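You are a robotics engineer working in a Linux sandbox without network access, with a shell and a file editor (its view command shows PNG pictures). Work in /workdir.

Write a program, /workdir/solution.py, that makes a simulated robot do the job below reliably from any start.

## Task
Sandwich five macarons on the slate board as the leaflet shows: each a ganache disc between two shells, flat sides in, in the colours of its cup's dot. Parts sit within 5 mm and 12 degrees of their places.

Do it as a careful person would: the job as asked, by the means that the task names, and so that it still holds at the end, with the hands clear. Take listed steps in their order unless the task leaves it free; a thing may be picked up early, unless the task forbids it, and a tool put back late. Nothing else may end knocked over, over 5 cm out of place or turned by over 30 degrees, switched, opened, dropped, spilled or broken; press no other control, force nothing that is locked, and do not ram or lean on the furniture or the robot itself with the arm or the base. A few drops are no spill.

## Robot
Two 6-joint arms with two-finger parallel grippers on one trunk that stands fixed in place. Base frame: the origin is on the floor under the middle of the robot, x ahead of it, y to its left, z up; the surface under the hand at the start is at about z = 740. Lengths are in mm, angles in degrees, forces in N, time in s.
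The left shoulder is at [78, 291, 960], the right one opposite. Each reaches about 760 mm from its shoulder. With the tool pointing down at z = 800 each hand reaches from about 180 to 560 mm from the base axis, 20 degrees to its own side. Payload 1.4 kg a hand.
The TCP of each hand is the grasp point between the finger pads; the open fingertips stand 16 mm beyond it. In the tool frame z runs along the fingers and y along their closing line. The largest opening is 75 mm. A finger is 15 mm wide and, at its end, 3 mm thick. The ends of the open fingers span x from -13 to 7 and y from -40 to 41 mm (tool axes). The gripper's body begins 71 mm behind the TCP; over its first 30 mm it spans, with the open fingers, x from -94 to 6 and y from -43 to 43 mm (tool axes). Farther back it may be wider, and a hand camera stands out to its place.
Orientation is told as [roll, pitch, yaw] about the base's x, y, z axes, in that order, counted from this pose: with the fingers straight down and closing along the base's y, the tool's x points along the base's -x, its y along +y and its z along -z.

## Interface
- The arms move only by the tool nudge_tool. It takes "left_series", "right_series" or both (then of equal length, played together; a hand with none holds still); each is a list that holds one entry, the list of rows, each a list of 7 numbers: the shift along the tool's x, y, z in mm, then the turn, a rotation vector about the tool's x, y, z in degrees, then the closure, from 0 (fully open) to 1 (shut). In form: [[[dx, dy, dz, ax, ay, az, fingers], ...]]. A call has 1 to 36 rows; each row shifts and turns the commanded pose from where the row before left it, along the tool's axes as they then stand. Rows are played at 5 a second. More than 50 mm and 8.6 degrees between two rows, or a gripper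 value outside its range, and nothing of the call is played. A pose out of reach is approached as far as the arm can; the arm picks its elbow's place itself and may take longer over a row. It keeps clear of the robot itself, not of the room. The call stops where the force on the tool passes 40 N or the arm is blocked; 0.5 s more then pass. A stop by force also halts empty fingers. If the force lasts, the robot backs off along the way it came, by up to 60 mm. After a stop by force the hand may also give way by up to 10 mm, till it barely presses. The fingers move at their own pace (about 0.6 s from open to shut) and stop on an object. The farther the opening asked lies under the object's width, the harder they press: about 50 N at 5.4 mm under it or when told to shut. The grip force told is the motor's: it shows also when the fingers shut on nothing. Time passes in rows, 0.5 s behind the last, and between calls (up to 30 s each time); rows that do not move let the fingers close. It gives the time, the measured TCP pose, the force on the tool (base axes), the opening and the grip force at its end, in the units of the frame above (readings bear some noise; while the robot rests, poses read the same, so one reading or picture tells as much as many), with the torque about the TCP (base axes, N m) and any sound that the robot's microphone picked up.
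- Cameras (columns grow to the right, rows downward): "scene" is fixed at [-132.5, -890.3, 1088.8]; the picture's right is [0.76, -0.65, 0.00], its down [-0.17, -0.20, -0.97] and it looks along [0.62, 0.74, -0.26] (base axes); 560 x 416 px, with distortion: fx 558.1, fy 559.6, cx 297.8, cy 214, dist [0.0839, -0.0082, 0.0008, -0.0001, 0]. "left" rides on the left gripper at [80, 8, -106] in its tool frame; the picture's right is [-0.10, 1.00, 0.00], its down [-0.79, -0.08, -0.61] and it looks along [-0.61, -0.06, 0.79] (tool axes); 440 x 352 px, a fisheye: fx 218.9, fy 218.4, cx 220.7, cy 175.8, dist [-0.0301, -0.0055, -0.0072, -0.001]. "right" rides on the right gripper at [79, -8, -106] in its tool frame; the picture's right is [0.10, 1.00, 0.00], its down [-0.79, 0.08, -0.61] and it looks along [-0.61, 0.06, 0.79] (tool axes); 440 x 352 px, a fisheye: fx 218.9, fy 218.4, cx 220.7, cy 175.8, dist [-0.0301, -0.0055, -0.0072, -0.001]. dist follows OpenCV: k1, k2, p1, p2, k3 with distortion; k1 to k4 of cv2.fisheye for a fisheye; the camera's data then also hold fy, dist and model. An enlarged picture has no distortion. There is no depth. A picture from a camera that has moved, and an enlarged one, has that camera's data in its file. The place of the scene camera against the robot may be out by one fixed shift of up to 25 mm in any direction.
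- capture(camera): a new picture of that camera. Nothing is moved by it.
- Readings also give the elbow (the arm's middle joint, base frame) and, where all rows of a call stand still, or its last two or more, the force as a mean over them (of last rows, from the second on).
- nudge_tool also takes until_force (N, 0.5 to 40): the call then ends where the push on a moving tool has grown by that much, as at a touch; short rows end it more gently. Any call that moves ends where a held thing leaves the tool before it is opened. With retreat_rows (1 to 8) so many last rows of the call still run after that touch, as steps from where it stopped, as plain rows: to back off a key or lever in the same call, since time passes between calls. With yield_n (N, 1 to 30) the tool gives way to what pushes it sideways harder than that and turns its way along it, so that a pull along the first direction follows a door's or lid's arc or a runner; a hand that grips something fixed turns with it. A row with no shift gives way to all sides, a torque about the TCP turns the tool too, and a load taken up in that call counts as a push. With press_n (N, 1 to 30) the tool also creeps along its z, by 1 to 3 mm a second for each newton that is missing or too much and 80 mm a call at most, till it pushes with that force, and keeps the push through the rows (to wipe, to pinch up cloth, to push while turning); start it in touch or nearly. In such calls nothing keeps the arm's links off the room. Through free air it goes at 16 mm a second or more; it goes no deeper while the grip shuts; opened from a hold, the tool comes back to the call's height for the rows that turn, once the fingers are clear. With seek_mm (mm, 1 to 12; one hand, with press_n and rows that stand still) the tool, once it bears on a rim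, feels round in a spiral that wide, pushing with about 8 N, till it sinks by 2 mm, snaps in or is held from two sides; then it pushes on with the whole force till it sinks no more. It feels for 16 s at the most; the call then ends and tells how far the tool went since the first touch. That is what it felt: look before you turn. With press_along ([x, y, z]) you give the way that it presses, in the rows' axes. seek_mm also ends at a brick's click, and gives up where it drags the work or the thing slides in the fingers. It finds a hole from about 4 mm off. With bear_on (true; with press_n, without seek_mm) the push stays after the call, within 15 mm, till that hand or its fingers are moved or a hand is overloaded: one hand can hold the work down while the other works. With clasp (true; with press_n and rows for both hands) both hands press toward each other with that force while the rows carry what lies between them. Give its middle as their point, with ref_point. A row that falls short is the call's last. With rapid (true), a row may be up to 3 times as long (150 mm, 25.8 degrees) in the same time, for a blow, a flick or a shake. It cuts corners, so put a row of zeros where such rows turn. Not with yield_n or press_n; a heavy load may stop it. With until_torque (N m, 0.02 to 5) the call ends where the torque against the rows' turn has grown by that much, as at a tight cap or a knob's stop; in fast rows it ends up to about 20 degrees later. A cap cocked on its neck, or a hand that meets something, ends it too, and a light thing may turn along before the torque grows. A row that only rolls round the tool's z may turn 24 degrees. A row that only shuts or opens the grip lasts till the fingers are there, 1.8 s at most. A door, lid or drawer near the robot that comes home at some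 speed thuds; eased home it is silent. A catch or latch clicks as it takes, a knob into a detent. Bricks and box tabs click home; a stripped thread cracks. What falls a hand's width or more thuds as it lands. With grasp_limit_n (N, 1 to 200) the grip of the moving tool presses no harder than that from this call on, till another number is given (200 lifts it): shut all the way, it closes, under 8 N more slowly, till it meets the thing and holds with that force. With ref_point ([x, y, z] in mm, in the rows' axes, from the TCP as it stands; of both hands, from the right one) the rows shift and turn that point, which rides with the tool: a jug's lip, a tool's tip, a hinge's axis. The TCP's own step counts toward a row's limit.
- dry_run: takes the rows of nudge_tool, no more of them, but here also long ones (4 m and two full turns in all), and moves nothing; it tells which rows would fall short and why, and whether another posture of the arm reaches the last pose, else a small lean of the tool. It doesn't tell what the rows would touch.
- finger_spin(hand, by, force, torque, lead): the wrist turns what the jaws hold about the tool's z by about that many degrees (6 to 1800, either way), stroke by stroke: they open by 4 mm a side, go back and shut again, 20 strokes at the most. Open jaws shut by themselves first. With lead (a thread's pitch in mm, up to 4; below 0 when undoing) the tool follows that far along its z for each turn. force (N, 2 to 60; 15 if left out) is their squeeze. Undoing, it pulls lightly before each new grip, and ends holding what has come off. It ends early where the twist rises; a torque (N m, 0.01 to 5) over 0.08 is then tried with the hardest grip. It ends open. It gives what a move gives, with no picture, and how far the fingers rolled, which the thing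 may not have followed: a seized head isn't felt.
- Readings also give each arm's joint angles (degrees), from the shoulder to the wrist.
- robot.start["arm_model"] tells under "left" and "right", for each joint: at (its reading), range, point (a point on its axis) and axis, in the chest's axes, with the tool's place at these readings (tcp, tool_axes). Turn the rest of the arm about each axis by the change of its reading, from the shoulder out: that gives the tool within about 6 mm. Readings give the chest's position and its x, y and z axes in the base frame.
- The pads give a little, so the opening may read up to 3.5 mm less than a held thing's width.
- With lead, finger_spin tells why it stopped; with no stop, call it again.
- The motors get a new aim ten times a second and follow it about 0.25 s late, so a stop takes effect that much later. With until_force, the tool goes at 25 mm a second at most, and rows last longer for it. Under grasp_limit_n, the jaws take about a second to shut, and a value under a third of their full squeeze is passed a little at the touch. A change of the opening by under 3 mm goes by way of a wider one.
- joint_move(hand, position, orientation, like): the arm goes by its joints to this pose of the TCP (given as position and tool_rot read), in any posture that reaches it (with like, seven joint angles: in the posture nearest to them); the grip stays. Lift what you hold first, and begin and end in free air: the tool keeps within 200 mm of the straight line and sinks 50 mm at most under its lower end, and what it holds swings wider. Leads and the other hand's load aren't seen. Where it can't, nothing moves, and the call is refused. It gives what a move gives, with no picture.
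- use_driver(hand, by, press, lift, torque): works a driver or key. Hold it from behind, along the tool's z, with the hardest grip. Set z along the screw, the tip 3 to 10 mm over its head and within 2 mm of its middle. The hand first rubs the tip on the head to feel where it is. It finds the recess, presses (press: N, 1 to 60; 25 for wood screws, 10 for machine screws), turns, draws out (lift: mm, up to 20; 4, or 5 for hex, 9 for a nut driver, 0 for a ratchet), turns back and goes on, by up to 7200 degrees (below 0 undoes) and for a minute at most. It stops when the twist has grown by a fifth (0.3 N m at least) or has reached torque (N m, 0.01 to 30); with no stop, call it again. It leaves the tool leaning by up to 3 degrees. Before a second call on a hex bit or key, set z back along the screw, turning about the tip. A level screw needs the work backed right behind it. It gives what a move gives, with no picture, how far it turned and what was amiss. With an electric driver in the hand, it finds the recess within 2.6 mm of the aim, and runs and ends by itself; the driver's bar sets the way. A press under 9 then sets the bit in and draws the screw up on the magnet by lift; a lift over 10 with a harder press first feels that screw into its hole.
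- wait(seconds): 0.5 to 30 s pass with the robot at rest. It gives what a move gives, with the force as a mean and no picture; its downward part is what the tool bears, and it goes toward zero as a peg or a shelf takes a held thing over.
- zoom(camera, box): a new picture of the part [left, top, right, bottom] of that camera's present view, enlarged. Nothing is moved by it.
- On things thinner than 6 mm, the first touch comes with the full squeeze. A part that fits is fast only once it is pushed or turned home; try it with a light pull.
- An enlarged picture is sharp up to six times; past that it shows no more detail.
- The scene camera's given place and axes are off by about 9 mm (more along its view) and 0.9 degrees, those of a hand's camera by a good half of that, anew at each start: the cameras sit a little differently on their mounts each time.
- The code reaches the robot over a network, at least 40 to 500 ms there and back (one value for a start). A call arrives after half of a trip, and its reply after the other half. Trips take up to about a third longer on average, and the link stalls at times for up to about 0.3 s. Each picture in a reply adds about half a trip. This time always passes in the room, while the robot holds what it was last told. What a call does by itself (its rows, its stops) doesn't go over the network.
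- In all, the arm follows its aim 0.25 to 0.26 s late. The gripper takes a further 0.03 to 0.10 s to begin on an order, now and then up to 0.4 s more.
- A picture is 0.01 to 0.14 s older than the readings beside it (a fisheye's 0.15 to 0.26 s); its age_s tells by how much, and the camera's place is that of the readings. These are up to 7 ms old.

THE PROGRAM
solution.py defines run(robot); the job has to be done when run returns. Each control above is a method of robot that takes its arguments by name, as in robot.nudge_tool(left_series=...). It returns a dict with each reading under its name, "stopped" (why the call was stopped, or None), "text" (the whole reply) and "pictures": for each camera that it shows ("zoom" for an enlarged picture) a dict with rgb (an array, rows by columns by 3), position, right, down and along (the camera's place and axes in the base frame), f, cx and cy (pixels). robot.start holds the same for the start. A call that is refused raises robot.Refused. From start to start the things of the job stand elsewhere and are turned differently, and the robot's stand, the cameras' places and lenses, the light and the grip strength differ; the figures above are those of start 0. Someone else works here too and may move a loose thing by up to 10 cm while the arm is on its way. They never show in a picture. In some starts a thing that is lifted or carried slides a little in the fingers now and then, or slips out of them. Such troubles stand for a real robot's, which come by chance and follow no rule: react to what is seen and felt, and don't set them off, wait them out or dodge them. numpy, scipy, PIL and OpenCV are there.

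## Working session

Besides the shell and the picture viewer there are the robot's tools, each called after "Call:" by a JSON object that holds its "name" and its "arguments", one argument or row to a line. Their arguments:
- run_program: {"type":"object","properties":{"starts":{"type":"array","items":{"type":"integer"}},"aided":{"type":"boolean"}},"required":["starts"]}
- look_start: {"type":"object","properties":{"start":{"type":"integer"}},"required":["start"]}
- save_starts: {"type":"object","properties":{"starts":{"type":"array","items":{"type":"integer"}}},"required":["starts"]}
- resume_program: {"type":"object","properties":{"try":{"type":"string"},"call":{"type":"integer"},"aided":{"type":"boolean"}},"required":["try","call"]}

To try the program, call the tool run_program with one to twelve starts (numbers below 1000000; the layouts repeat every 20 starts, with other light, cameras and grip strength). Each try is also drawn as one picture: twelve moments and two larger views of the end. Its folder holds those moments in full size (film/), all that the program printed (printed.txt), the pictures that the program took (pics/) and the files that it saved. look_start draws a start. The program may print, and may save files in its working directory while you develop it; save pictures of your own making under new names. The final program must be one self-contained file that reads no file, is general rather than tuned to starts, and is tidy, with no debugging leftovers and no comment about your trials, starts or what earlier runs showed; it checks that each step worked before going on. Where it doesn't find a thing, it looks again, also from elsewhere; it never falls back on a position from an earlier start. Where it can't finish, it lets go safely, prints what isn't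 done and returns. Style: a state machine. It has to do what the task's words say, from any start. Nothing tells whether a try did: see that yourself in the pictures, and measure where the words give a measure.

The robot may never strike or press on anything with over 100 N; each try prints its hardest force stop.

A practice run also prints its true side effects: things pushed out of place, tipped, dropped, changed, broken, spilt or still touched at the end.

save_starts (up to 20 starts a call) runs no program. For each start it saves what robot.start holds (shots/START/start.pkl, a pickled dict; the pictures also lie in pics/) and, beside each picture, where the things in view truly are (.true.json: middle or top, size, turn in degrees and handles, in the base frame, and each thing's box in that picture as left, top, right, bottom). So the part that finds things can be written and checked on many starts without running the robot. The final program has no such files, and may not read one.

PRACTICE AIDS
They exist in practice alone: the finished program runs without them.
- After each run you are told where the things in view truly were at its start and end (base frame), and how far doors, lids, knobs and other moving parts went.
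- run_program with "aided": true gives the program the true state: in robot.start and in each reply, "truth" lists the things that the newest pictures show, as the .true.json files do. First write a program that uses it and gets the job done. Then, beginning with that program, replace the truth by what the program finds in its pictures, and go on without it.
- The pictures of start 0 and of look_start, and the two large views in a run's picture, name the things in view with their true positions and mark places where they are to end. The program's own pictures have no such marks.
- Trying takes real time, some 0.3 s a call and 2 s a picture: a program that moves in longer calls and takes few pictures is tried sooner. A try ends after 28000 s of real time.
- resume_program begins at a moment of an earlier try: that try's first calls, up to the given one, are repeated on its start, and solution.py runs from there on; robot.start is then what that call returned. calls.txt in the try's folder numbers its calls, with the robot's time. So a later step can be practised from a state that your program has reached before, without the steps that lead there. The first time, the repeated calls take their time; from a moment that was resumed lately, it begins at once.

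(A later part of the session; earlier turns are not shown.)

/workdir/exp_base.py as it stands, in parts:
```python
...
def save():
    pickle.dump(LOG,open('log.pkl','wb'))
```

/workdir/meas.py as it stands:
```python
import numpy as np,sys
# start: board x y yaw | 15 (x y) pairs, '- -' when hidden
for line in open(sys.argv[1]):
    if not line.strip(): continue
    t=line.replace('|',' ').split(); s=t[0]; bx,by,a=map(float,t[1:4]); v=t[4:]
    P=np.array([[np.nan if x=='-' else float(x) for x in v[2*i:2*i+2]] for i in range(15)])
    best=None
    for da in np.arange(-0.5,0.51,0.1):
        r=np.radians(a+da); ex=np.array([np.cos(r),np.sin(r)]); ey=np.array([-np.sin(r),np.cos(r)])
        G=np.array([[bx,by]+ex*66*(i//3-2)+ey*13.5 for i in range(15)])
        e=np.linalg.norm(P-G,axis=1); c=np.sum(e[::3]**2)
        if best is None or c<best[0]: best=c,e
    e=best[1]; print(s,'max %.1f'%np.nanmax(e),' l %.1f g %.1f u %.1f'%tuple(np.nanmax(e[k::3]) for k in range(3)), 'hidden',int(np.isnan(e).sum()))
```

Call:
{"name": "run_program", "arguments": {
  "starts": [312,313,314,315,316,317,318,319,323,329,334,335]
}}

```text
start 312: the program ran to its end; ended at 680 s after 477 calls; force stops 0; side effects: none; picture: runs/036_start312/film.png
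truly, at the start (base frame, mm): slate board middle [367.0, -222.0, 749.0], turned -87.0 degrees; green shell middle [434.0, 97.0, 749.0], turned 91.0 degrees; chocolate ganache disc middle [428.0, -575.0, 748.0], turned -104.0 degrees; green shell middle [433.0, 164.0, 749.0], turned -89.0 degrees; yellow shell middle [234.0, 92.0, 749.0], turned 91.0 degrees; mango ganache disc middle [363.0, -485.0, 748.0], turned -136.0 degrees; yellow shell middle [232.0, 160.0, 749.0], turned -89.0 degrees; purple shell middle [367.0, 95.0, 749.0], turned 91.0 degrees; vanilla ganache disc middle [363.0, -558.0, 748.0], turned -104.0 degrees; purple shell middle [366.0, 163.0, 749.0], turned -89.0 degrees; brown shell middle [501.0, 98.0, 749.0], turned 91.0 degrees; caramel ganache disc middle [512.0, -518.0, 748.0], turned -58.0 degrees; brown shell middle [500.0, 166.0, 749.0], turned -89.0 degrees; blue shell middle [301.0, 93.0, 749.0], turned 91.0 degrees; raspberry ganache disc middle [444.0, -511.0, 748.0], turned -104.0 degrees; blue shell middle [299.0, 161.0, 749.0], turned -89.0 degrees
truly, at the end (base frame, mm): slate board middle [367.0, -222.0, 749.0], turned -87.0 degrees; green shell middle [373.0, -89.0, 759.0], turned 80.0 degrees; chocolate ganache disc middle [373.0, -89.0, 768.0], turned -31.0 degrees; green shell middle [374.0, -90.0, 778.0], turned -121.0 degrees; yellow shell middle [377.0, -155.0, 759.0], turned 109.0 degrees; mango ganache disc middle [376.0, -156.0, 768.0], turned -77.0 degrees; yellow shell middle [379.0, -154.0, 778.0], turned -95.0 degrees; purple shell middle [381.0, -221.0, 759.0], turned 60.0 degrees; purple shell middle [382.0, -222.0, 778.0], turned -132.0 degrees; brown shell middle [384.0, -287.0, 759.0], turned -1.0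 degrees; caramel ganache disc middle [384.0, -287.0, 768.0], turned -14.0 degrees; brown shell middle [384.0, -288.0, 778.0], turned -159.0 degrees; blue shell middle [388.0, -352.0, 759.0], turned 22.0 degrees; raspberry ganache disc middle [388.0, -352.0, 768.0], turned -85.0 degrees; blue shell middle [388.0, -353.0, 778.0], turned -163.0 degrees; ganache tray middle [436.0, -543.0, 744.0], turned -104.0 degrees

start 313: the program ran to its end; ended at 905 s after 558 calls; force stops 0; side effects: none; picture: runs/036_start313/film.png
truly, at the start (base frame, mm): slate board middle [339.0, -118.0, 749.0], turned -87.0 degrees; green shell middle [418.0, 216.0, 749.0], turned 86.0 degrees; chocolate ganache disc middle [424.0, -485.0, 748.0], turned -93.0 degrees; green shell middle [422.0, 301.0, 749.0], turned 63.0 degrees; yellow shell middle [218.0, 229.0, 749.0], turned 86.0 degrees; mango ganache disc middle [361.0, -415.0, 748.0], turned -93.0 degrees; yellow shell middle [222.0, 297.0, 749.0], turned -94.0 degrees; purple shell middle [351.0, 221.0, 749.0], turned 86.0 degrees; vanilla ganache disc middle [357.0, -481.0, 748.0], turned -93.0 degrees; purple shell middle [356.0, 288.0, 749.0], turned -94.0 degrees; brown shell middle [485.0, 212.0, 749.0], turned 86.0 degrees; caramel ganache disc middle [494.0, -422.0, 748.0], turned -93.0 degrees; brown shell middle [490.0, 280.0, 749.0], turned -94.0 degrees; blue shell middle [285.0, 225.0, 749.0], turned 86.0 degrees; raspberry ganache disc middle [428.0, -419.0, 748.0], turned -93.0 degrees; blue shell middle [289.0, 293.0, 749.0], turned -94.0 degrees
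truly, at the end (base frame, mm): slate board middle [339.0, -118.0, 749.0], turned -87.0 degrees; green shell middle [345.0, 15.0, 759.0], turned 55.0 degrees; chocolate ganache disc middle [344.0, 13.0, 768.0], turned -18.0 degrees; green shell middle [344.0, 15.0, 778.0], turned -28.0 degrees; yellow shell middle [349.0, -52.0, 759.0], turned 45.0 degrees; mango ganache disc middle [349.0, -53.0, 768.0], turned -7.0 degrees; yellow shell middle [348.0, -51.0, 778.0], turned 152.0 degrees; purple shell middle [352.0, -118.0, 759.0], turned 46.0 degrees; vanilla ganache disc middle [354.0, -116.0, 768.0], turned -29.0 degrees; purple shell middle [351.0, -118.0, 778.0], turned -146.0 degrees; brown shell middle [356.0, -183.0, 759.0], turned 18.0 degrees; caramel ganache disc middle [354.0, -184.0, 768.0], turned -56.0 degrees; brown shell middle [354.0, -183.0, 778.0], turned -150.0 degrees; blue shell middle [359.0, -249.0, 759.0], turned 23.0 degrees; raspberry ganache disc middle [359.0, -250.0, 768.0], turned -66.0 degrees; blue shell middle [360.0, -250.0, 778.0], turned -146.0 degrees

start 314: the program ran to its end; ended at 827 s after 533 calls; force stops 0; side effects: none; picture: runs/036_start314/film.png
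truly, at the start (base frame, mm): slate board middle [451.0, -194.0, 749.0], turned -79.0 degrees; green shell middle [615.0, 77.0, 749.0], turned 91.0 degrees; chocolate ganache disc middle [433.0, -571.0, 748.0], turned 142.0 degrees; green shell middle [614.0, 145.0, 749.0], turned -89.0 degrees; yellow shell middle [414.0, 73.0, 749.0], turned 91.0 degrees; mango ganache disc middle [362.0, -491.0, 748.0], turned -87.0 degrees; yellow shell middle [413.0, 141.0, 749.0], turned -89.0 degrees; purple shell middle [548.0, 76.0, 749.0], turned 91.0 degrees; vanilla ganache disc middle [365.0, -557.0, 748.0], turned -87.0 degrees; purple shell middle [547.0, 144.0, 749.0], turned -89.0 degrees; brown shell middle [682.0, 79.0, 749.0], turned 91.0 degrees; caramel ganache disc middle [495.0, -485.0, 748.0], turned -87.0 degrees; brown shell middle [681.0, 147.0, 749.0], turned -89.0 degrees; blue shell middle [481.0, 74.0, 749.0], turned 91.0 degrees; raspberry ganache disc middle [428.0, -488.0, 748.0], turned -87.0 degrees; blue shell middle [480.0, 142.0, 749.0], turned -89.0 degrees
truly, at the end (base frame, mm): slate board middle [451.0, -194.0, 749.0], turned -79.0 degrees; green shell middle [439.0, -62.0, 759.0], turned 84.0 degrees; chocolate ganache disc middle [438.0, -62.0, 768.0], turned -131.0 degrees; green shell middle [437.0, -61.0, 778.0], turned -119.0 degrees; yellow shell middle [451.0, -127.0, 759.0], turned 68.0 degrees; mango ganache disc middle [450.0, -127.0, 768.0], turned -28.0 degrees; yellow shell middle [451.0, -126.0, 778.0], turned -87.0 degrees; purple shell middle [464.0, -191.0, 759.0], turned 38.0 degrees; vanilla ganache disc middle [467.0, -191.0, 768.0], turned -29.0 degrees; purple shell middle [465.0, -191.0, 778.0], turned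 -106.0 degrees; brown shell middle [477.0, -257.0, 759.0], turned 64.0 degrees; caramel ganache disc middle [477.0, -257.0, 768.0], turned -57.0 degrees; brown shell middle [477.0, -256.0, 778.0], turned -123.0 degrees; blue shell middle [490.0, -321.0, 759.0], turned 74.0 degrees; raspberry ganache disc middle [491.0, -321.0, 768.0], turned -61.0 degrees; blue shell middle [493.0, -321.0, 778.0], turned -124.0 degrees

start 315: the program ran to its end; ended at 728 s after 509 calls; force stops 0; side effects: none; picture: runs/036_start315/film.png
truly, at the start (base frame, mm): slate board middle [474.0, -255.0, 749.0], turned -91.0 degrees; green shell middle [602.0, 44.0, 749.0], turned 92.0 degrees; chocolate ganache disc middle [512.0, -638.0, 748.0], turned -92.0 degrees; green shell middle [600.0, 112.0, 749.0], turned -88.0 degrees; yellow shell middle [402.0, 37.0, 749.0], turned 92.0 degrees; mango ganache disc middle [453.0, -554.0, 748.0], turned 163.0 degrees; yellow shell middle [399.0, 105.0, 749.0], turned -88.0 degrees; purple shell middle [536.0, 42.0, 749.0], turned 92.0 degrees; vanilla ganache disc middle [445.0, -636.0, 748.0], turned -92.0 degrees; purple shell middle [533.0, 110.0, 749.0], turned -88.0 degrees; brown shell middle [669.0, 47.0, 749.0], turned 92.0 degrees; caramel ganache disc middle [581.0, -575.0, 748.0], turned -92.0 degrees; brown shell middle [667.0, 115.0, 749.0], turned -88.0 degrees; blue shell middle [469.0, 39.0, 749.0], turned 92.0 degrees; raspberry ganache disc middle [515.0, -572.0, 748.0], turned -92.0 degrees; blue shell middle [466.0, 107.0, 749.0], turned -88.0 degrees
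truly, at the end (base frame, mm): slate board middle [474.0, -255.0, 749.0], turned -91.0 degrees; green shell middle [490.0, -123.0, 759.0], turned 57.0 degrees; chocolate ganache disc middle [492.0, -122.0, 768.0], turned -31.0 degrees; green shell middle [491.0, -122.0, 778.0], turned -130.0 degrees; yellow shell middle [489.0, -189.0, 759.0], turned 61.0 degrees; mango ganache disc middle [490.0, -189.0, 768.0], turned -133.0 degrees; yellow shell middle [489.0, -190.0, 778.0], turned -124.0 degrees; purple shell middle [488.0, -255.0, 759.0], turned 62.0 degrees; vanilla ganache disc middle [490.0, -255.0, 768.0], turned -45.0 degrees; purple shell middle [489.0, -254.0, 778.0], turned -144.0 degrees; brown shell middle [486.0, -321.0, 759.0], turned 27.0 degrees; caramel ganache disc middle [488.0, -322.0, 768.0], turned -67.0 degrees; brown shell middle [489.0, -322.0, 778.0], turned -158.0 degrees; blue shell middle [485.0, -387.0, 759.0], turned 39.0 degrees; raspberry ganache disc middle [486.0, -387.0, 768.0], turned -72.0 degrees; blue shell middle [485.0, -387.0, 778.0], turned -146.0 degrees

start 316: the program ran to its end; ended at 674 s after 386 calls; force stops 0; side effects: none; picture: runs/036_start316/film.png
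truly, at the start (base frame, mm): slate board middle [329.0, -208.0, 749.0], turned -98.0 degrees; green shell middle [444.0, 96.0, 749.0], turned 87.0 degrees; chocolate ganache disc middle [470.0, -567.0, 748.0], turned -80.0 degrees; green shell middle [447.0, 164.0, 749.0], turned -93.0 degrees; yellow shell middle [243.0, 106.0, 749.0], turned 87.0 degrees; mango ganache disc middle [382.0, -501.0, 748.0], turned 39.0 degrees; yellow shell middle [246.0, 174.0, 749.0], turned -93.0 degrees; purple shell middle [377.0, 99.0, 749.0], turned 87.0 degrees; vanilla ganache disc middle [404.0, -578.0, 748.0], turned -80.0 degrees; purple shell middle [373.0, 172.0, 749.0], turned 10.0 degrees; brown shell middle [511.0, 93.0, 749.0], turned 87.0 degrees; caramel ganache disc middle [525.0, -491.0, 748.0], turned -80.0 degrees; brown shell middle [514.0, 160.0, 749.0], turned -93.0 degrees; blue shell middle [310.0, 102.0, 749.0], turned 87.0 degrees; raspberry ganache disc middle [459.0, -502.0, 748.0], turned -80.0 degrees; blue shell middle [313.0, 170.0, 749.0], turned -93.0 degrees
truly, at the end (base frame, mm): slate board middle [329.0, -208.0, 749.0], turned -98.0 degrees; green shell middle [361.0, -79.0, 759.0], turned 93.0 degrees; chocolate ganache disc middle [361.0, -80.0, 768.0], turned -12.0 degrees; green shell middle [362.0, -80.0, 778.0], turned -125.0 degrees; yellow shell middle [352.0, -145.0, 759.0], turned 50.0 degrees; mango ganache disc middle [351.0, -144.0, 768.0], turned 99.0 degrees; yellow shell middle [351.0, -145.0, 778.0], turned -134.0 degrees; purple shell middle [342.0, -210.0, 759.0], turned 53.0 degrees; purple shell middle [341.0, -211.0, 778.0], turned -29.0 degrees; brown shell middle [333.0, -275.0, 759.0], turned 3.0 degrees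; caramel ganache disc middle [333.0, -276.0, 768.0], turned -68.0 degrees; brown shell middle [333.0, -276.0, 778.0], turned -169.0 degrees; blue shell middle [323.0, -341.0, 759.0], turned 20.0 degrees; raspberry ganache disc middle [322.0, -341.0, 768.0], turned -78.0 degrees; blue shell middle [323.0, -342.0, 778.0], turned -148.0 degrees; folded t-shirt middle [98.0, 535.0, 771.0], turned -89.0 degrees

start 317: the program ran to its end; ended at 704 s after 475 calls; force stops 0; side effects: none; picture: runs/036_start317/film.png
truly, at the start (base frame, mm): slate board middle [477.0, -234.0, 749.0], turned -99.0 degrees; green shell middle [578.0, 52.0, 749.0], turned 94.0 degrees; chocolate ganache disc middle [448.0, -558.0, 748.0], turned -97.0 degrees; green shell middle [573.0, 120.0, 749.0], turned -86.0 degrees; yellow shell middle [377.0, 39.0, 749.0], turned 94.0 degrees; mango ganache disc middle [390.0, -484.0, 748.0], turned -97.0 degrees; yellow shell middle [372.0, 107.0, 749.0], turned -86.0 degrees; purple shell middle [511.0, 48.0, 749.0], turned 94.0 degrees; vanilla ganache disc middle [381.0, -549.0, 748.0], turned -97.0 degrees; purple shell middle [506.0, 116.0, 749.0], turned -86.0 degrees; brown shell middle [644.0, 57.0, 749.0], turned 94.0 degrees; caramel ganache disc middle [523.0, -501.0, 748.0], turned -97.0 degrees; brown shell middle [640.0, 140.0, 749.0], turned -91.0 degrees; blue shell middle [444.0, 44.0, 749.0], turned 94.0 degrees; raspberry ganache disc middle [462.0, -482.0, 748.0], turned -1.0 degrees; blue shell middle [439.0, 111.0, 749.0], turned -86.0 degrees
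truly, at the end (base frame, mm): slate board middle [477.0, -234.0, 749.0], turned -99.0 degrees; green shell middle [509.0, -105.0, 759.0], turned 63.0 degrees; chocolate ganache disc middle [511.0, -104.0, 768.0], turned -39.0 degrees; green shell middle [510.0, -103.0, 778.0], turned -99.0 degrees; yellow shell middle [500.0, -170.0, 759.0], turned 63.0 degrees; mango ganache disc middle [502.0, -170.0, 768.0], turned -50.0 degrees; yellow shell middle [500.0, -169.0, 778.0], turned -122.0 degrees; purple shell middle [490.0, -236.0, 759.0], turned 62.0 degrees; vanilla ganache disc middle [492.0, -236.0, 768.0], turned -50.0 degrees; purple shell middle [491.0, -236.0, 778.0], turned -141.0 degrees; brown shell middle [480.0, -300.0, 759.0], turned 47.0 degrees; caramel ganache disc middle [479.0, -301.0, 768.0], turned -74.0 degrees; brown shell middle [481.0, -302.0, 778.0], turned -131.0 degrees; blue shell middle [470.0, -366.0, 759.0], turned 41.0 degrees; raspberry ganache disc middle [469.0, -367.0, 768.0], turned 30.0 degrees; blue shell middle [471.0, -367.0, 778.0], turned -145.0 degrees

start 318: the program ran to its end; ended at 709 s after 447 calls; force stops 0; side effects: none; picture: runs/036_start318/film.png
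truly, at the start (base frame, mm): slate board middle [338.0, -207.0, 749.0], turned -83.0 degrees; green shell middle [502.0, 94.0, 749.0], turned 83.0 degrees; chocolate ganache disc middle [350.0, -571.0, 748.0], turned -99.0 degrees; green shell middle [511.0, 162.0, 749.0], turned -97.0 degrees; yellow shell middle [303.0, 119.0, 749.0], turned 83.0 degrees; mango ganache disc middle [294.0, -495.0, 748.0], turned -99.0 degrees; yellow shell middle [311.0, 187.0, 749.0], turned -97.0 degrees; purple shell middle [436.0, 103.0, 749.0], turned 83.0 degrees; vanilla ganache disc middle [284.0, -560.0, 748.0], turned -99.0 degrees; purple shell middle [444.0, 170.0, 749.0], turned -97.0 degrees; brown shell middle [569.0, 86.0, 749.0], turned 83.0 degrees; caramel ganache disc middle [427.0, -516.0, 748.0], turned -99.0 degrees; brown shell middle [582.0, 169.0, 749.0], turned 15.0 degrees; blue shell middle [369.0, 111.0, 749.0], turned 83.0 degrees; raspberry ganache disc middle [361.0, -505.0, 748.0], turned -99.0 degrees; blue shell middle [378.0, 178.0, 749.0], turned -97.0 degrees
truly, at the end (base frame, mm): slate board middle [338.0, -207.0, 749.0], turned -83.0 degrees; green shell middle [336.0, -74.0, 759.0], turned 24.0 degrees; chocolate ganache disc middle [336.0, -75.0, 768.0], turned -18.0 degrees; green shell middle [335.0, -75.0, 778.0], turned -133.0 degrees; yellow shell middle [343.0, -140.0, 759.0], turned 52.0 degrees; mango ganache disc middle [344.0, -140.0, 768.0], turned -32.0 degrees; yellow shell middle [343.0, -139.0, 778.0], turned -127.0 degrees; purple shell middle [352.0, -205.0, 759.0], turned 54.0 degrees; vanilla ganache disc middle [353.0, -206.0, 768.0], turned -34.0 degrees; purple shell middle [352.0, -205.0, 778.0], turned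 -156.0 degrees; brown shell middle [359.0, -271.0, 759.0], turned 14.0 degrees; caramel ganache disc middle [360.0, -270.0, 768.0], turned -63.0 degrees; brown shell middle [359.0, -270.0, 778.0], turned -4.0 degrees; blue shell middle [368.0, -336.0, 759.0], turned 24.0 degrees; raspberry ganache disc middle [368.0, -337.0, 768.0], turned -72.0 degrees; blue shell middle [367.0, -337.0, 778.0], turned -160.0 degrees

start 319: the program ran to its end; ended at 595 s after 420 calls; force stops 0; side effects: none; picture: runs/036_start319/film.png
truly, at the start (base frame, mm): slate board middle [378.0, -112.0, 749.0], turned -76.0 degrees; green shell middle [542.0, 206.0, 749.0], turned 90.0 degrees; chocolate ganache disc middle [380.0, -464.0, 748.0], turned -99.0 degrees; green shell middle [542.0, 274.0, 749.0], turned -90.0 degrees; yellow shell middle [341.0, 207.0, 749.0], turned 90.0 degrees; mango ganache disc middle [330.0, -373.0, 748.0], turned 56.0 degrees; yellow shell middle [341.0, 275.0, 749.0], turned -90.0 degrees; purple shell middle [475.0, 206.0, 749.0], turned 90.0 degrees; vanilla ganache disc middle [314.0, -453.0, 748.0], turned -99.0 degrees; purple shell middle [475.0, 274.0, 749.0], turned -90.0 degrees; brown shell middle [609.0, 205.0, 749.0], turned 90.0 degrees; caramel ganache disc middle [457.0, -409.0, 748.0], turned -99.0 degrees; brown shell middle [609.0, 273.0, 749.0], turned -90.0 degrees; blue shell middle [408.0, 206.0, 749.0], turned 90.0 degrees; raspberry ganache disc middle [391.0, -399.0, 748.0], turned -99.0 degrees; blue shell middle [408.0, 274.0, 749.0], turned -90.0 degrees
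truly, at the end (base frame, mm): slate board middle [378.0, -112.0, 749.0], turned -76.0 degrees; green shell middle [359.0, 19.0, 759.0], turned 43.0 degrees; chocolate ganache disc middle [360.0, 20.0, 768.0], turned -25.0 degrees; green shell middle [361.0, 18.0, 778.0], turned -130.0 degrees; yellow shell middle [375.0, -45.0, 759.0], turned 60.0 degrees; mango ganache disc middle [376.0, -44.0, 768.0], turned 160.0 degrees; yellow shell middle [376.0, -47.0, 778.0], turned -131.0 degrees; purple shell middle [390.0, -109.0, 759.0], turned 54.0 degrees; vanilla ganache disc middle [392.0, -109.0, 768.0], turned -40.0 degrees; purple shell middle [390.0, -109.0, 778.0], turned -137.0 degrees; brown shell middle [406.0, -173.0, 759.0], turned 47.0 degrees; caramel ganache disc middle [409.0, -172.0, 768.0], turned -64.0 degrees; brown shell middle [405.0, -172.0, 778.0], turned -139.0 degrees; blue shell middle [423.0, -237.0, 759.0], turned 31.0 degrees; raspberry ganache disc middle [422.0, -237.0, 768.0], turned -74.0 degrees; blue shell middle [422.0, -236.0, 778.0], turned -155.0 degrees

start 323: the program ran to its end; ended at 994 s after 485 calls; force stops 0; side effects: none; picture: runs/036_start323/film.png
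truly, at the start (base frame, mm): slate board middle [432.0, -184.0, 749.0], turned 83.0 degrees; green shell middle [617.0, 113.0, 749.0], turned 99.0 degrees; chocolate ganache disc middle [448.0, -533.0, 748.0], turned -101.0 degrees; green shell middle [606.0, 181.0, 749.0], turned -81.0 degrees; yellow shell middle [418.0, 83.0, 749.0], turned 99.0 degrees; mango ganache disc middle [394.0, -456.0, 748.0], turned -101.0 degrees; yellow shell middle [408.0, 150.0, 749.0], turned -81.0 degrees; purple shell middle [551.0, 103.0, 749.0], turned 99.0 degrees; vanilla ganache disc middle [382.0, -521.0, 748.0], turned -101.0 degrees; purple shell middle [540.0, 170.0, 749.0], turned -81.0 degrees; brown shell middle [683.0, 123.0, 749.0], turned 99.0 degrees; caramel ganache disc middle [526.0, -480.0, 748.0], turned -101.0 degrees; brown shell middle [673.0, 191.0, 749.0], turned -81.0 degrees; blue shell middle [484.0, 93.0, 749.0], turned 99.0 degrees; raspberry ganache disc middle [467.0, -479.0, 748.0], turned 78.0 degrees; blue shell middle [459.0, 170.0, 749.0], turned 96.0 degrees
truly, at the end (base frame, mm): slate board middle [432.0, -184.0, 749.0], turned 83.0 degrees; green shell middle [404.0, -314.0, 759.0], turned 38.0 degrees; chocolate ganache disc middle [407.0, -314.0, 768.0], turned -73.0 degrees; green shell middle [404.0, -313.0, 778.0], turned -147.0 degrees; yellow shell middle [411.0, -248.0, 759.0], turned 61.0 degrees; mango ganache disc middle [411.0, -249.0, 768.0], turned -68.0 degrees; yellow shell middle [413.0, -249.0, 778.0], turned -126.0 degrees; purple shell middle [419.0, -183.0, 759.0], turned 64.0 degrees; vanilla ganache disc middle [420.0, -182.0, 768.0], turned -49.0 degrees; purple shell middle [418.0, -183.0, 778.0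], turned -124.0 degrees; brown shell middle [427.0, -117.0, 759.0], turned 66.0 degrees; caramel ganache disc middle [428.0, -115.0, 768.0], turned -53.0 degrees; brown shell middle [427.0, -117.0, 778.0], turned -122.0 degrees; blue shell middle [434.0, -51.0, 759.0], turned 82.0 degrees; raspberry ganache disc middle [433.0, -51.0, 768.0], turned 134.0 degrees; blue shell middle [433.0, -52.0, 778.0], turned 86.0 degrees

start 329: the program ran to its end; ended at 900 s after 559 calls; force stops 0; side effects: none; picture: runs/036_start329/film.png
truly, at the start (base frame, mm): slate board middle [433.0, -241.0, 749.0], turned -106.0 degrees; green shell middle [583.0, 113.0, 749.0], turned 86.0 degrees; chocolate ganache disc middle [544.0, -563.0, 748.0], turned -88.0 degrees; green shell middle [588.0, 181.0, 749.0], turned -94.0 degrees; yellow shell middle [383.0, 128.0, 749.0], turned 86.0 degrees; mango ganache disc middle [474.0, -499.0, 748.0], turned -88.0 degrees; yellow shell middle [388.0, 196.0, 749.0], turned -94.0 degrees; purple shell middle [516.0, 118.0, 749.0], turned 86.0 degrees; vanilla ganache disc middle [477.0, -565.0, 748.0], turned -88.0 degrees; purple shell middle [521.0, 186.0, 749.0], turned -94.0 degrees; brown shell middle [650.0, 108.0, 749.0], turned 86.0 degrees; caramel ganache disc middle [608.0, -495.0, 748.0], turned -88.0 degrees; brown shell middle [655.0, 176.0, 749.0], turned -94.0 degrees; blue shell middle [449.0, 123.0, 749.0], turned 86.0 degrees; raspberry ganache disc middle [541.0, -497.0, 748.0], turned -88.0 degrees; blue shell middle [454.0, 191.0, 749.0], turned -94.0 degrees
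truly, at the end (base frame, mm): slate board middle [433.0, -241.0, 749.0], turned -106.0 degrees; green shell middle [481.0, -117.0, 759.0], turned 61.0 degrees; chocolate ganache disc middle [482.0, -115.0, 768.0], turned -36.0 degrees; green shell middle [482.0, -115.0, 778.0], turned -108.0 degrees; yellow shell middle [464.0, -180.0, 759.0], turned 50.0 degrees; mango ganache disc middle [464.0, -180.0, 768.0], turned -47.0 degrees; yellow shell middle [466.0, -180.0, 778.0], turned -140.0 degrees; purple shell middle [446.0, -244.0, 759.0], turned 38.0 degrees; vanilla ganache disc middle [449.0, -244.0, 768.0], turned -48.0 degrees; purple shell middle [448.0, -245.0, 778.0], turned -152.0 degrees; brown shell middle [428.0, -308.0, 759.0], turned 37.0 degrees; caramel ganache disc middle [427.0, -308.0, 768.0], turned -70.0 degrees; brown shell middle [429.0, -308.0, 778.0], turned -164.0 degrees; blue shell middle [411.0, -372.0, 759.0], turned 29.0 degrees; raspberry ganache disc middle [411.0, -371.0, 768.0], turned -77.0 degrees; blue shell middle [410.0, -372.0, 778.0], turned -170.0 degrees

start 334: the program ran to its end; ended at 789 s after 509 calls; force stops 0; side effects: none; picture: runs/036_start334/film.png
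truly, at the start (base frame, mm): slate board middle [451.0, -194.0, 749.0], turned -79.0 degrees; green shell middle [615.0, 77.0, 749.0], turned 91.0 degrees; chocolate ganache disc middle [433.0, -571.0, 748.0], turned 142.0 degrees; green shell middle [614.0, 145.0, 749.0], turned -89.0 degrees; yellow shell middle [415.0, 73.0, 749.0], turned 91.0 degrees; mango ganache disc middle [361.0, -491.0, 748.0], turned -87.0 degrees; yellow shell middle [413.0, 141.0, 749.0], turned -89.0 degrees; purple shell middle [548.0, 75.0, 749.0], turned 91.0 degrees; vanilla ganache disc middle [364.0, -557.0, 748.0], turned -87.0 degrees; purple shell middle [547.0, 143.0, 749.0], turned -89.0 degrees; brown shell middle [682.0, 78.0, 749.0], turned 91.0 degrees; caramel ganache disc middle [495.0, -485.0, 748.0], turned -87.0 degrees; brown shell middle [681.0, 146.0, 749.0], turned -89.0 degrees; blue shell middle [482.0, 74.0, 749.0], turned 91.0 degrees; raspberry ganache disc middle [428.0, -488.0, 748.0], turned -87.0 degrees; blue shell middle [480.0, 142.0, 749.0], turned -89.0 degrees
truly, at the end (base frame, mm): slate board middle [451.0, -194.0, 749.0], turned -79.0 degrees; green shell middle [438.0, -63.0, 759.0], turned 94.0 degrees; chocolate ganache disc middle [440.0, -62.0, 768.0], turned -131.0 degrees; green shell middle [438.0, -62.0, 778.0], turned -122.0 degrees; yellow shell middle [451.0, -127.0, 759.0], turned 68.0 degrees; mango ganache disc middle [453.0, -127.0, 768.0], turned -28.0 degrees; yellow shell middle [452.0, -128.0, 778.0], turned -117.0 degrees; purple shell middle [464.0, -192.0, 759.0], turned 64.0 degrees; vanilla ganache disc middle [466.0, -191.0, 768.0], turned -29.0 degrees; purple shell middle [463.0, -192.0, 778.0], turned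 -138.0 degrees; brown shell middle [477.0, -257.0, 759.0], turned 35.0 degrees; caramel ganache disc middle [478.0, -256.0, 768.0], turned -57.0 degrees; brown shell middle [477.0, -256.0, 778.0], turned -153.0 degrees; blue shell middle [490.0, -321.0, 759.0], turned 40.0 degrees; raspberry ganache disc middle [489.0, -322.0, 768.0], turned -62.0 degrees; blue shell middle [490.0, -321.0, 778.0], turned -154.0 degrees

start 335: the program ran to its end; ended at 844 s after 490 calls; force stops 0; side effects: none; picture: runs/036_start335/film.png
truly, at the start (base frame, mm): slate board middle [474.0, -255.0, 749.0], turned -91.0 degrees; green shell middle [602.0, 44.0, 749.0], turned 92.0 degrees; chocolate ganache disc middle [512.0, -638.0, 748.0], turned -92.0 degrees; green shell middle [600.0, 112.0, 749.0], turned -88.0 degrees; yellow shell middle [402.0, 37.0, 749.0], turned 92.0 degrees; mango ganache disc middle [453.0, -554.0, 748.0], turned 163.0 degrees; yellow shell middle [399.0, 105.0, 749.0], turned -88.0 degrees; purple shell middle [536.0, 42.0, 749.0], turned 92.0 degrees; vanilla ganache disc middle [445.0, -636.0, 748.0], turned -92.0 degrees; purple shell middle [533.0, 110.0, 749.0], turned -88.0 degrees; brown shell middle [669.0, 47.0, 749.0], turned 92.0 degrees; caramel ganache disc middle [581.0, -575.0, 748.0], turned -92.0 degrees; brown shell middle [667.0, 115.0, 749.0], turned -88.0 degrees; blue shell middle [469.0, 39.0, 749.0], turned 92.0 degrees; raspberry ganache disc middle [515.0, -572.0, 748.0], turned -92.0 degrees; blue shell middle [466.0, 107.0, 749.0], turned -88.0 degrees
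truly, at the end (base frame, mm): slate board middle [474.0, -255.0, 749.0], turned -91.0 degrees; green shell middle [491.0, -123.0, 759.0], turned 57.0 degrees; chocolate ganache disc middle [491.0, -122.0, 768.0], turned -32.0 degrees; green shell middle [491.0, -124.0, 778.0], turned -132.0 degrees; yellow shell middle [489.0, -189.0, 759.0], turned 60.0 degrees; mango ganache disc middle [488.0, -190.0, 768.0], turned -132.0 degrees; yellow shell middle [487.0, -190.0, 778.0], turned -124.0 degrees; purple shell middle [488.0, -255.0, 759.0], turned 61.0 degrees; vanilla ganache disc middle [489.0, -255.0, 768.0], turned -44.0 degrees; purple shell middle [487.0, -256.0, 778.0], turned -144.0 degrees; brown shell middle [486.0, -321.0, 759.0], turned 20.0 degrees; caramel ganache disc middle [487.0, -321.0, 768.0], turned -67.0 degrees; brown shell middle [487.0, -321.0, 778.0], turned -158.0 degrees; blue shell middle [485.0, -387.0, 759.0], turned 39.0 degrees; raspberry ganache disc middle [485.0, -387.0, 768.0], turned -72.0 degrees; blue shell middle [483.0, -386.0, 778.0], turned -146.0 degrees
```

```bash
cd /workdir && cat > m036.txt <<'E'
312 367 -222 -87 | 373 -89 373 -89 374 -90 377 -155 376 -156 379 -154 381 -221 - - 382 -222 384 -287 384 -287 384 -288 388 -352 388 -352 388 -353
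313 339 -118 -87 | 345 15 344 13 344 15 349 -52 349 -53 348 -51 352 -118 354 -116 351 -118 356 -183 354 -184 354 -183 359 -249 359 -250 360 -250
314 451 -194 -79 | 439 -62 438 -62 437 -61 451 -127 450 -127 451 -126 464 -191 467 -191 465 -191 477 -257 477 -257 477 -256 490 -321 491 -321 493 -321
315 474 -255 -91 | 490 -123 492 -122 491 -122 489 -189 490 -189 489 -190 488 -255 490 -255 489 -254 486 -321 488 -322 489 -322 485 -387 486 -387 485 -387
316 329 -208 -98 | 361 -79 361 -80 362 -80 352 -145 351 -144 351 -145 342 -210 - - 341 -211 333 -275 333 -276 333 -276 323 -341 322 -341 323 -342
317 477 -234 -99 | 509 -105 511 -104 510 -103 500 -170 502 -170 500 -169 490 -236 492 -236 491 -236 480 -300 479 -301 481 -302 470 -366 469 -367 471 -367
318 338 -207 -83 | 336 -74 336 -75 335 -75 343 -140 344 -140 343 -139 352 -205 353 -206 352 -205 359 -271 360 -270 359 -270 368 -336 368 -337 367 -337
319 378 -112 -76 | 359 19 360 20 361 18 375 -45 376 -44 376 -47 390 -109 392 -109 390 -109 406 -173 409 -172 405 -172 423 -237 422 -237 422 -236
323 432 -184 83 | 404 -314 407 -314 404 -313 411 -248 411 -249 413 -249 419 -183 420 -182 418 -183 427 -117 428 -115 427 -117 434 -51 433 -51 433 -52
329 433 -241 -106 | 481 -117 482 -115 482 -115 464 -180 464 -180 466 -180 446 -244 449 -244 448 -245 428 -308 427 -308 429 -308 411 -372 411 -371 410 -372
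334 451 -194 -79 | 438 -63 440 -62 438 -62 451 -127 453 -127 452 -128 464 -192 466 -191 463 -192 477 -257 478 -256 477 -256 490 -321 489 -322 490 -321
335 474 -255 -91 | 491 -123 491 -122 491 -124 489 -189 488 -190 487 -190 488 -255 489 -255 487 -256 486 -321 487 -321 487 -321 485 -387 485 -387 483 -386
E
python3 meas.py m036.txt; for r in runs/036_*; do echo $r $(wc -c < $r/printed.txt) $(grep -c capture $r/calls.txt); done; cmp solution.py old/final_3.py && cmp solution.py runs/036_start335/solution.py && echo same; cat runs/036_start313/pics/$(ls runs/036_start313/pics | grep json | tail -1) | head -c 600
```

```text
312 max 2.7  l 1.0 g 1.0 u 2.7 hidden 1
313 max 2.2  l 0.9 g 2.2 u 1.9 hidden 0
314 max 3.1  l 0.9 g 2.8 u 3.1 hidden 0
315 max 2.9  l 0.6 g 2.5 u 2.9 hidden 0
316 max 1.7  l 0.5 g 1.4 u 1.7 hidden 1
317 max 2.4  l 1.4 g 2.0 u 2.4 hidden 0
318 max 1.7  l 0.8 g 1.7 u 1.0 hidden 0
319 max 2.4  l 1.1 g 2.2 u 2.4 hidden 0
323 max 3.6  l 0.8 g 3.6 u 2.2 hidden 0
329 max 3.1  l 1.1 g 3.1 u 2.6 hidden 0
334 max 1.8  l 1.1 g 1.8 u 1.5 hidden 0
335 max 2.1  l 0.6 g 1.5 u 2.1 hidden 0
runs/036_start312 0 16
runs/036_start313 0 27
runs/036_start314 0 32
runs/036_start315 0 16
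runs/036_start316 0 15
runs/036_start317 0 19
runs/036_start318 0 17
runs/036_start319 0 15
runs/036_start323 0 15
runs/036_start329 0 15
runs/036_start334 0 17
runs/036_start335 0 17
same
{"position": [257.1, -273.7, 918.2], "right": [-0.2241, 0.9744, 0.018], "down": [0.5852, 0.1197, 0.802], "along": [0.7793, 0.1902, -0.597], "f": 355.0, "cx": 221.6, "cy": 259.9, "age_s": 0.215}
```

View /workdir/runs/036_start313/film.png

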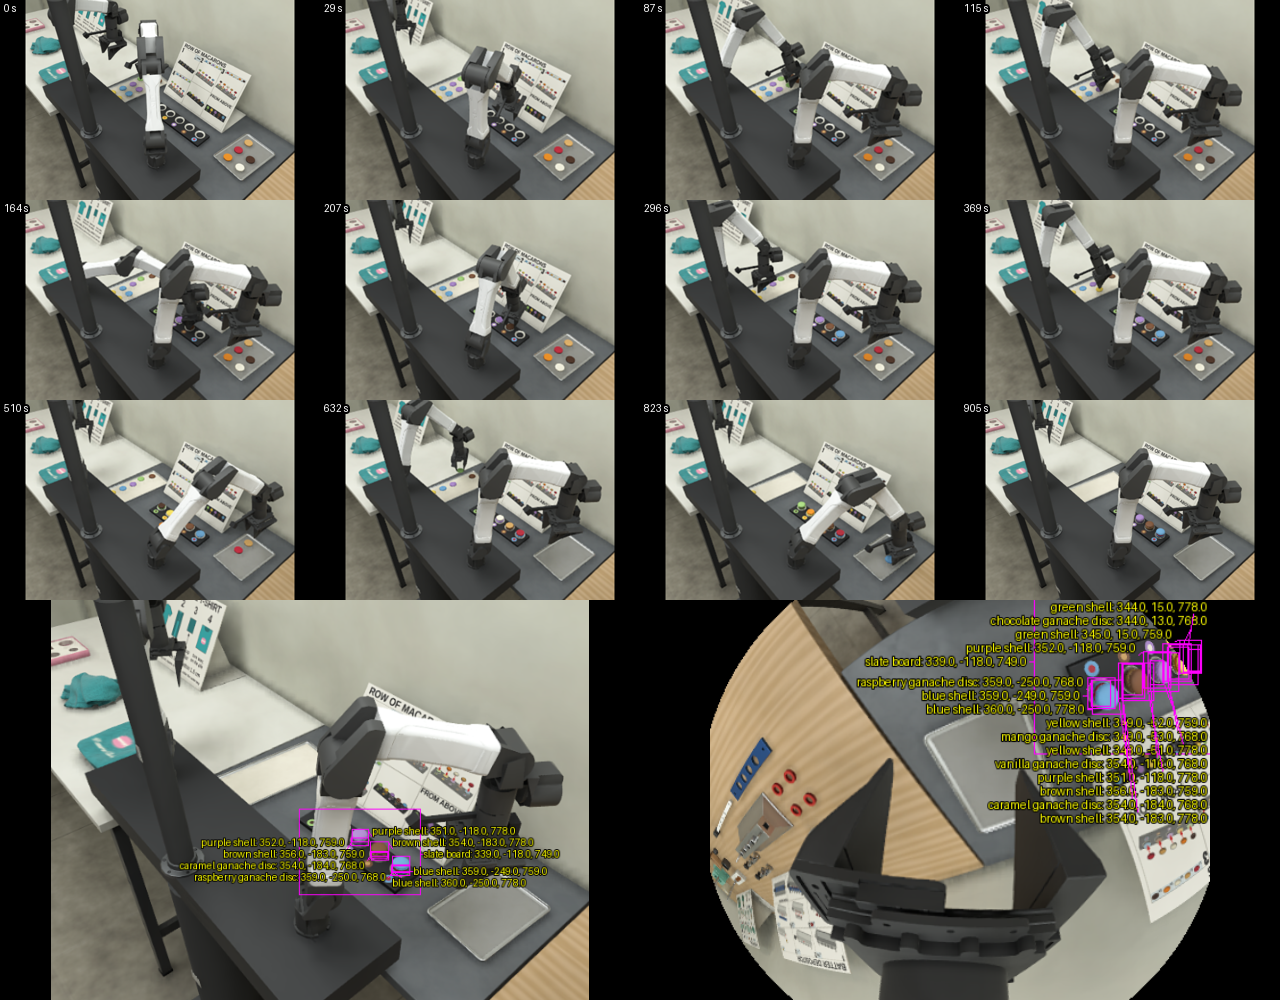

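```bash
cd /workdir && for r in 035_start304 036_start313 036_start314 036_start317 036_start318 036_start334 036_start335 036_start312 035_start300; do echo $r: $(grep capture runs/$r/calls.txt | awk '{printf "%s@%d ",$1,$2}'); done; ls runs/036_start313/pics | grep png | tr '\n' ' ' | cut -c1-3000
```

```text
035_start304: 3@6 6@10 8@12 11@15 13@21 16@25 18@28 20@31 22@33 26@42 29@45 32@48 35@51 37@53 40@57 72@122 74@125
036_start313: 3@7 6@10 8@13 11@16 13@22 16@26 18@29 20@32 22@34 26@42 29@46 32@49 35@52 37@54 40@58 146@238 174@298 181@306 188@317 195@325 229@373 242@391 296@474 364@568 366@572 368@576 370@579
036_start314: 3@6 6@9 8@11 11@14 13@20 16@23 18@25 20@28 22@30 26@38 29@41 32@43 35@45 37@47 40@51 43@71 46@74 48@76 51@79 53@92 56@96 58@98 60@101 62@103 66@110 69@113 72@116 75@118 77@120 80@123 104@188 149@259
036_start317: 3@6 6@9 8@11 11@14 13@19 16@23 18@25 20@28 22@30 26@38 29@41 32@43 35@45 37@47 40@51 101@171 132@213 136@218 344@497
036_start318: 3@6 6@9 8@12 11@15 13@20 16@23 18@26 20@29 22@31 26@39 29@42 32@45 35@48 37@50 40@54 133@219 294@446
036_start334: 3@7 6@10 8@12 11@15 13@21 16@25 18@27 20@30 22@32 26@40 29@43 32@46 35@49 37@51 40@54 63@112 189@319
036_start335: 3@7 6@10 8@13 11@16 13@22 16@26 18@29 20@32 22@34 26@42 29@46 32@49 35@51 37@54 40@58 155@277 169@309
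036_start312: 3@6 6@9 8@12 11@15 13@20 16@24 18@26 20@29 22@31 26@39 29@43 32@46 35@48 37@50 40@54 52@107
035_start300: 3@6 6@10 8@14 11@17 13@23 16@28 18@30 20@34 22@37 26@46 29@50 32@53 35@57 37@59 40@64 111@207
000_left.png 000_right.png 000_scene.png 004_right.png 005_zoom.png 007_right.png 010_right.png 011_zoom.png 013_right.png 016_right.png 017_zoom.png 019_right.png 022_right.png 024_right.png 027_right.png 028_zoom.png 032_left.png 033_zoom.png 035_left.png 036_zoom.png 039_left.png 040_zoom.png 042_left.png 045_left.png 046_zoom.png 048_left.png 051_zoom.png 053_zoom.png 062_zoom.png 064_zoom.png 070_zoom.png 073_zoom.png 076_zoom.png 078_zoom.png 085_zoom.png 088_zoom.png 093_zoom.png 097_zoom.png 100_zoom.png 102_zoom.png 111_zoom.png 113_zoom.png 118_zoom.png 121_zoom.png 125_zoom.png 129_zoom.png 134_zoom.png 138_zoom.png 143_zoom.png 145_zoom.png 153_zoom.png 155_zoom.png 159_zoom.png 163_zoom.png 165_zoom.png 167_zoom.png 172_left.png 176_zoom.png 178_zoom.png 184_zoom.png 186_zoom.png 189_zoom.png 193_zoom.png 196_zoom.png 198_zoom.png 200_zoom.png 204_left.png 206_zoom.png 208_zoom.png 211_left.png 213_zoom.png 216_zoom.png 219_left.png 221_zoom.png 223_zoom.png 226_left.png 229_zoom.png 231_zoom.png 233_zoom.png 239_zoom.png 241_zoom.png 245_zoom.png 248_zoom.png 250_zoom.png 252_zoom.png 254_zoom.png 263_left.png 265_zoom.png 267_zoom.png 277_left.png 279_zoom.png 281_zoom.png 288_zoom.png 291_zoom.png 296_zoom.png 299_zoom.png 302_zoom.png 304_zoom.png 312_zoom.png 314_zoom.png 318_zoom.png 321_zoom.png 324_zoom.png 326_zoom.png 334_right.png 336_zoom.png 338_zoom.png 346_zoom.png 348_zoom.png 352_zoom.png 355_zoom.png 358_zoom.png 360_zoom.png 367_zoom.png 369_zoom.png 372_zoom.png 375_zoom.png 377_zoom.png 380_zoom.png 387_zoom.png 389_zoom.png 393_zoom.png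 396_zoom.png 400_zoom.png 403_zoom.png 406_right.png 408_right.png 410_right.png 412_right.png 414_zoom.png 416_zoom.png 423_zoom.png 425_zoom.png 430_zoom.png 433_zoom.png 436_zoom.png 438_zoom.png 440_zoom.png 448_zoom.png 450_zoom.png 454_zoom.png 457_zoom.png 459_zoom.png 461_zoom.png 468_zoom.png 471_zoom.png 474_zoom.png 477_zoom.png 479_zoom.png 481_zoom.png 489_zoom.png 492_zoom.png 495_zoom.png 498_zoom.png 500_zoom.png 503_zoom.png 505_zoom.png 507_zoom.png 515_zoom.png 517_zoom.png 520_zoom.png 523_zoom.png 526_zoom.png 528_zoom.png 535_zoom.png 537_zoom.png 544_zoom.png 546_zoom.png 549_zoom.png 552_zoom.png 554_zoom.png 556_zoom.png 564_zoom.png 566_zoom.png 569_zoom.png 572_zoom.png 575_zoom.png 577_zoom.png 584_zoom.png 586_zoom.png 590_zoom.png 594_zoom.png 597_zoom.png 600_zoom.png 603_zoom.png 605_zoom.png 607_zoom.png 
```

```bash
cd /workdir && cat > sheet.py <<'E'
import sys,glob
from PIL import Image,ImageDraw
run=sys.argv[1]; nums=[int(x) for x in sys.argv[3:]]
W,H=300,240; cols=5
im=Image.new('RGB',(W*cols,H*((len(nums)+cols-1)//cols)))
for i,n in enumerate(nums):
    f=sorted(glob.glob(f'runs/{run}/pics/{n:03d}_*.png'))[0]
    t=Image.open(f).convert('RGB').resize((W,H),Image.LANCZOS); ImageDraw.Draw(t).text((3,3),str(n),fill=(255,0,0))
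    im.paste(t,(W*(i%cols),H*(i//cols)))
im.save(sys.argv[2])
E
python3 sheet.py 036_start313 v/s313a.png 165 167 172 176 178 200 204 206 208 211 213 216 219 221 226 229 231 233 254 263 265 267 277 279 281
python3 sheet.py 036_start313 v/s313b.png 324 326 334 336 338 393 396 400 403 406 408 410 412 414 416 423 425 430 433 436 597 600 603 605 607
```

```text
(no output)
```

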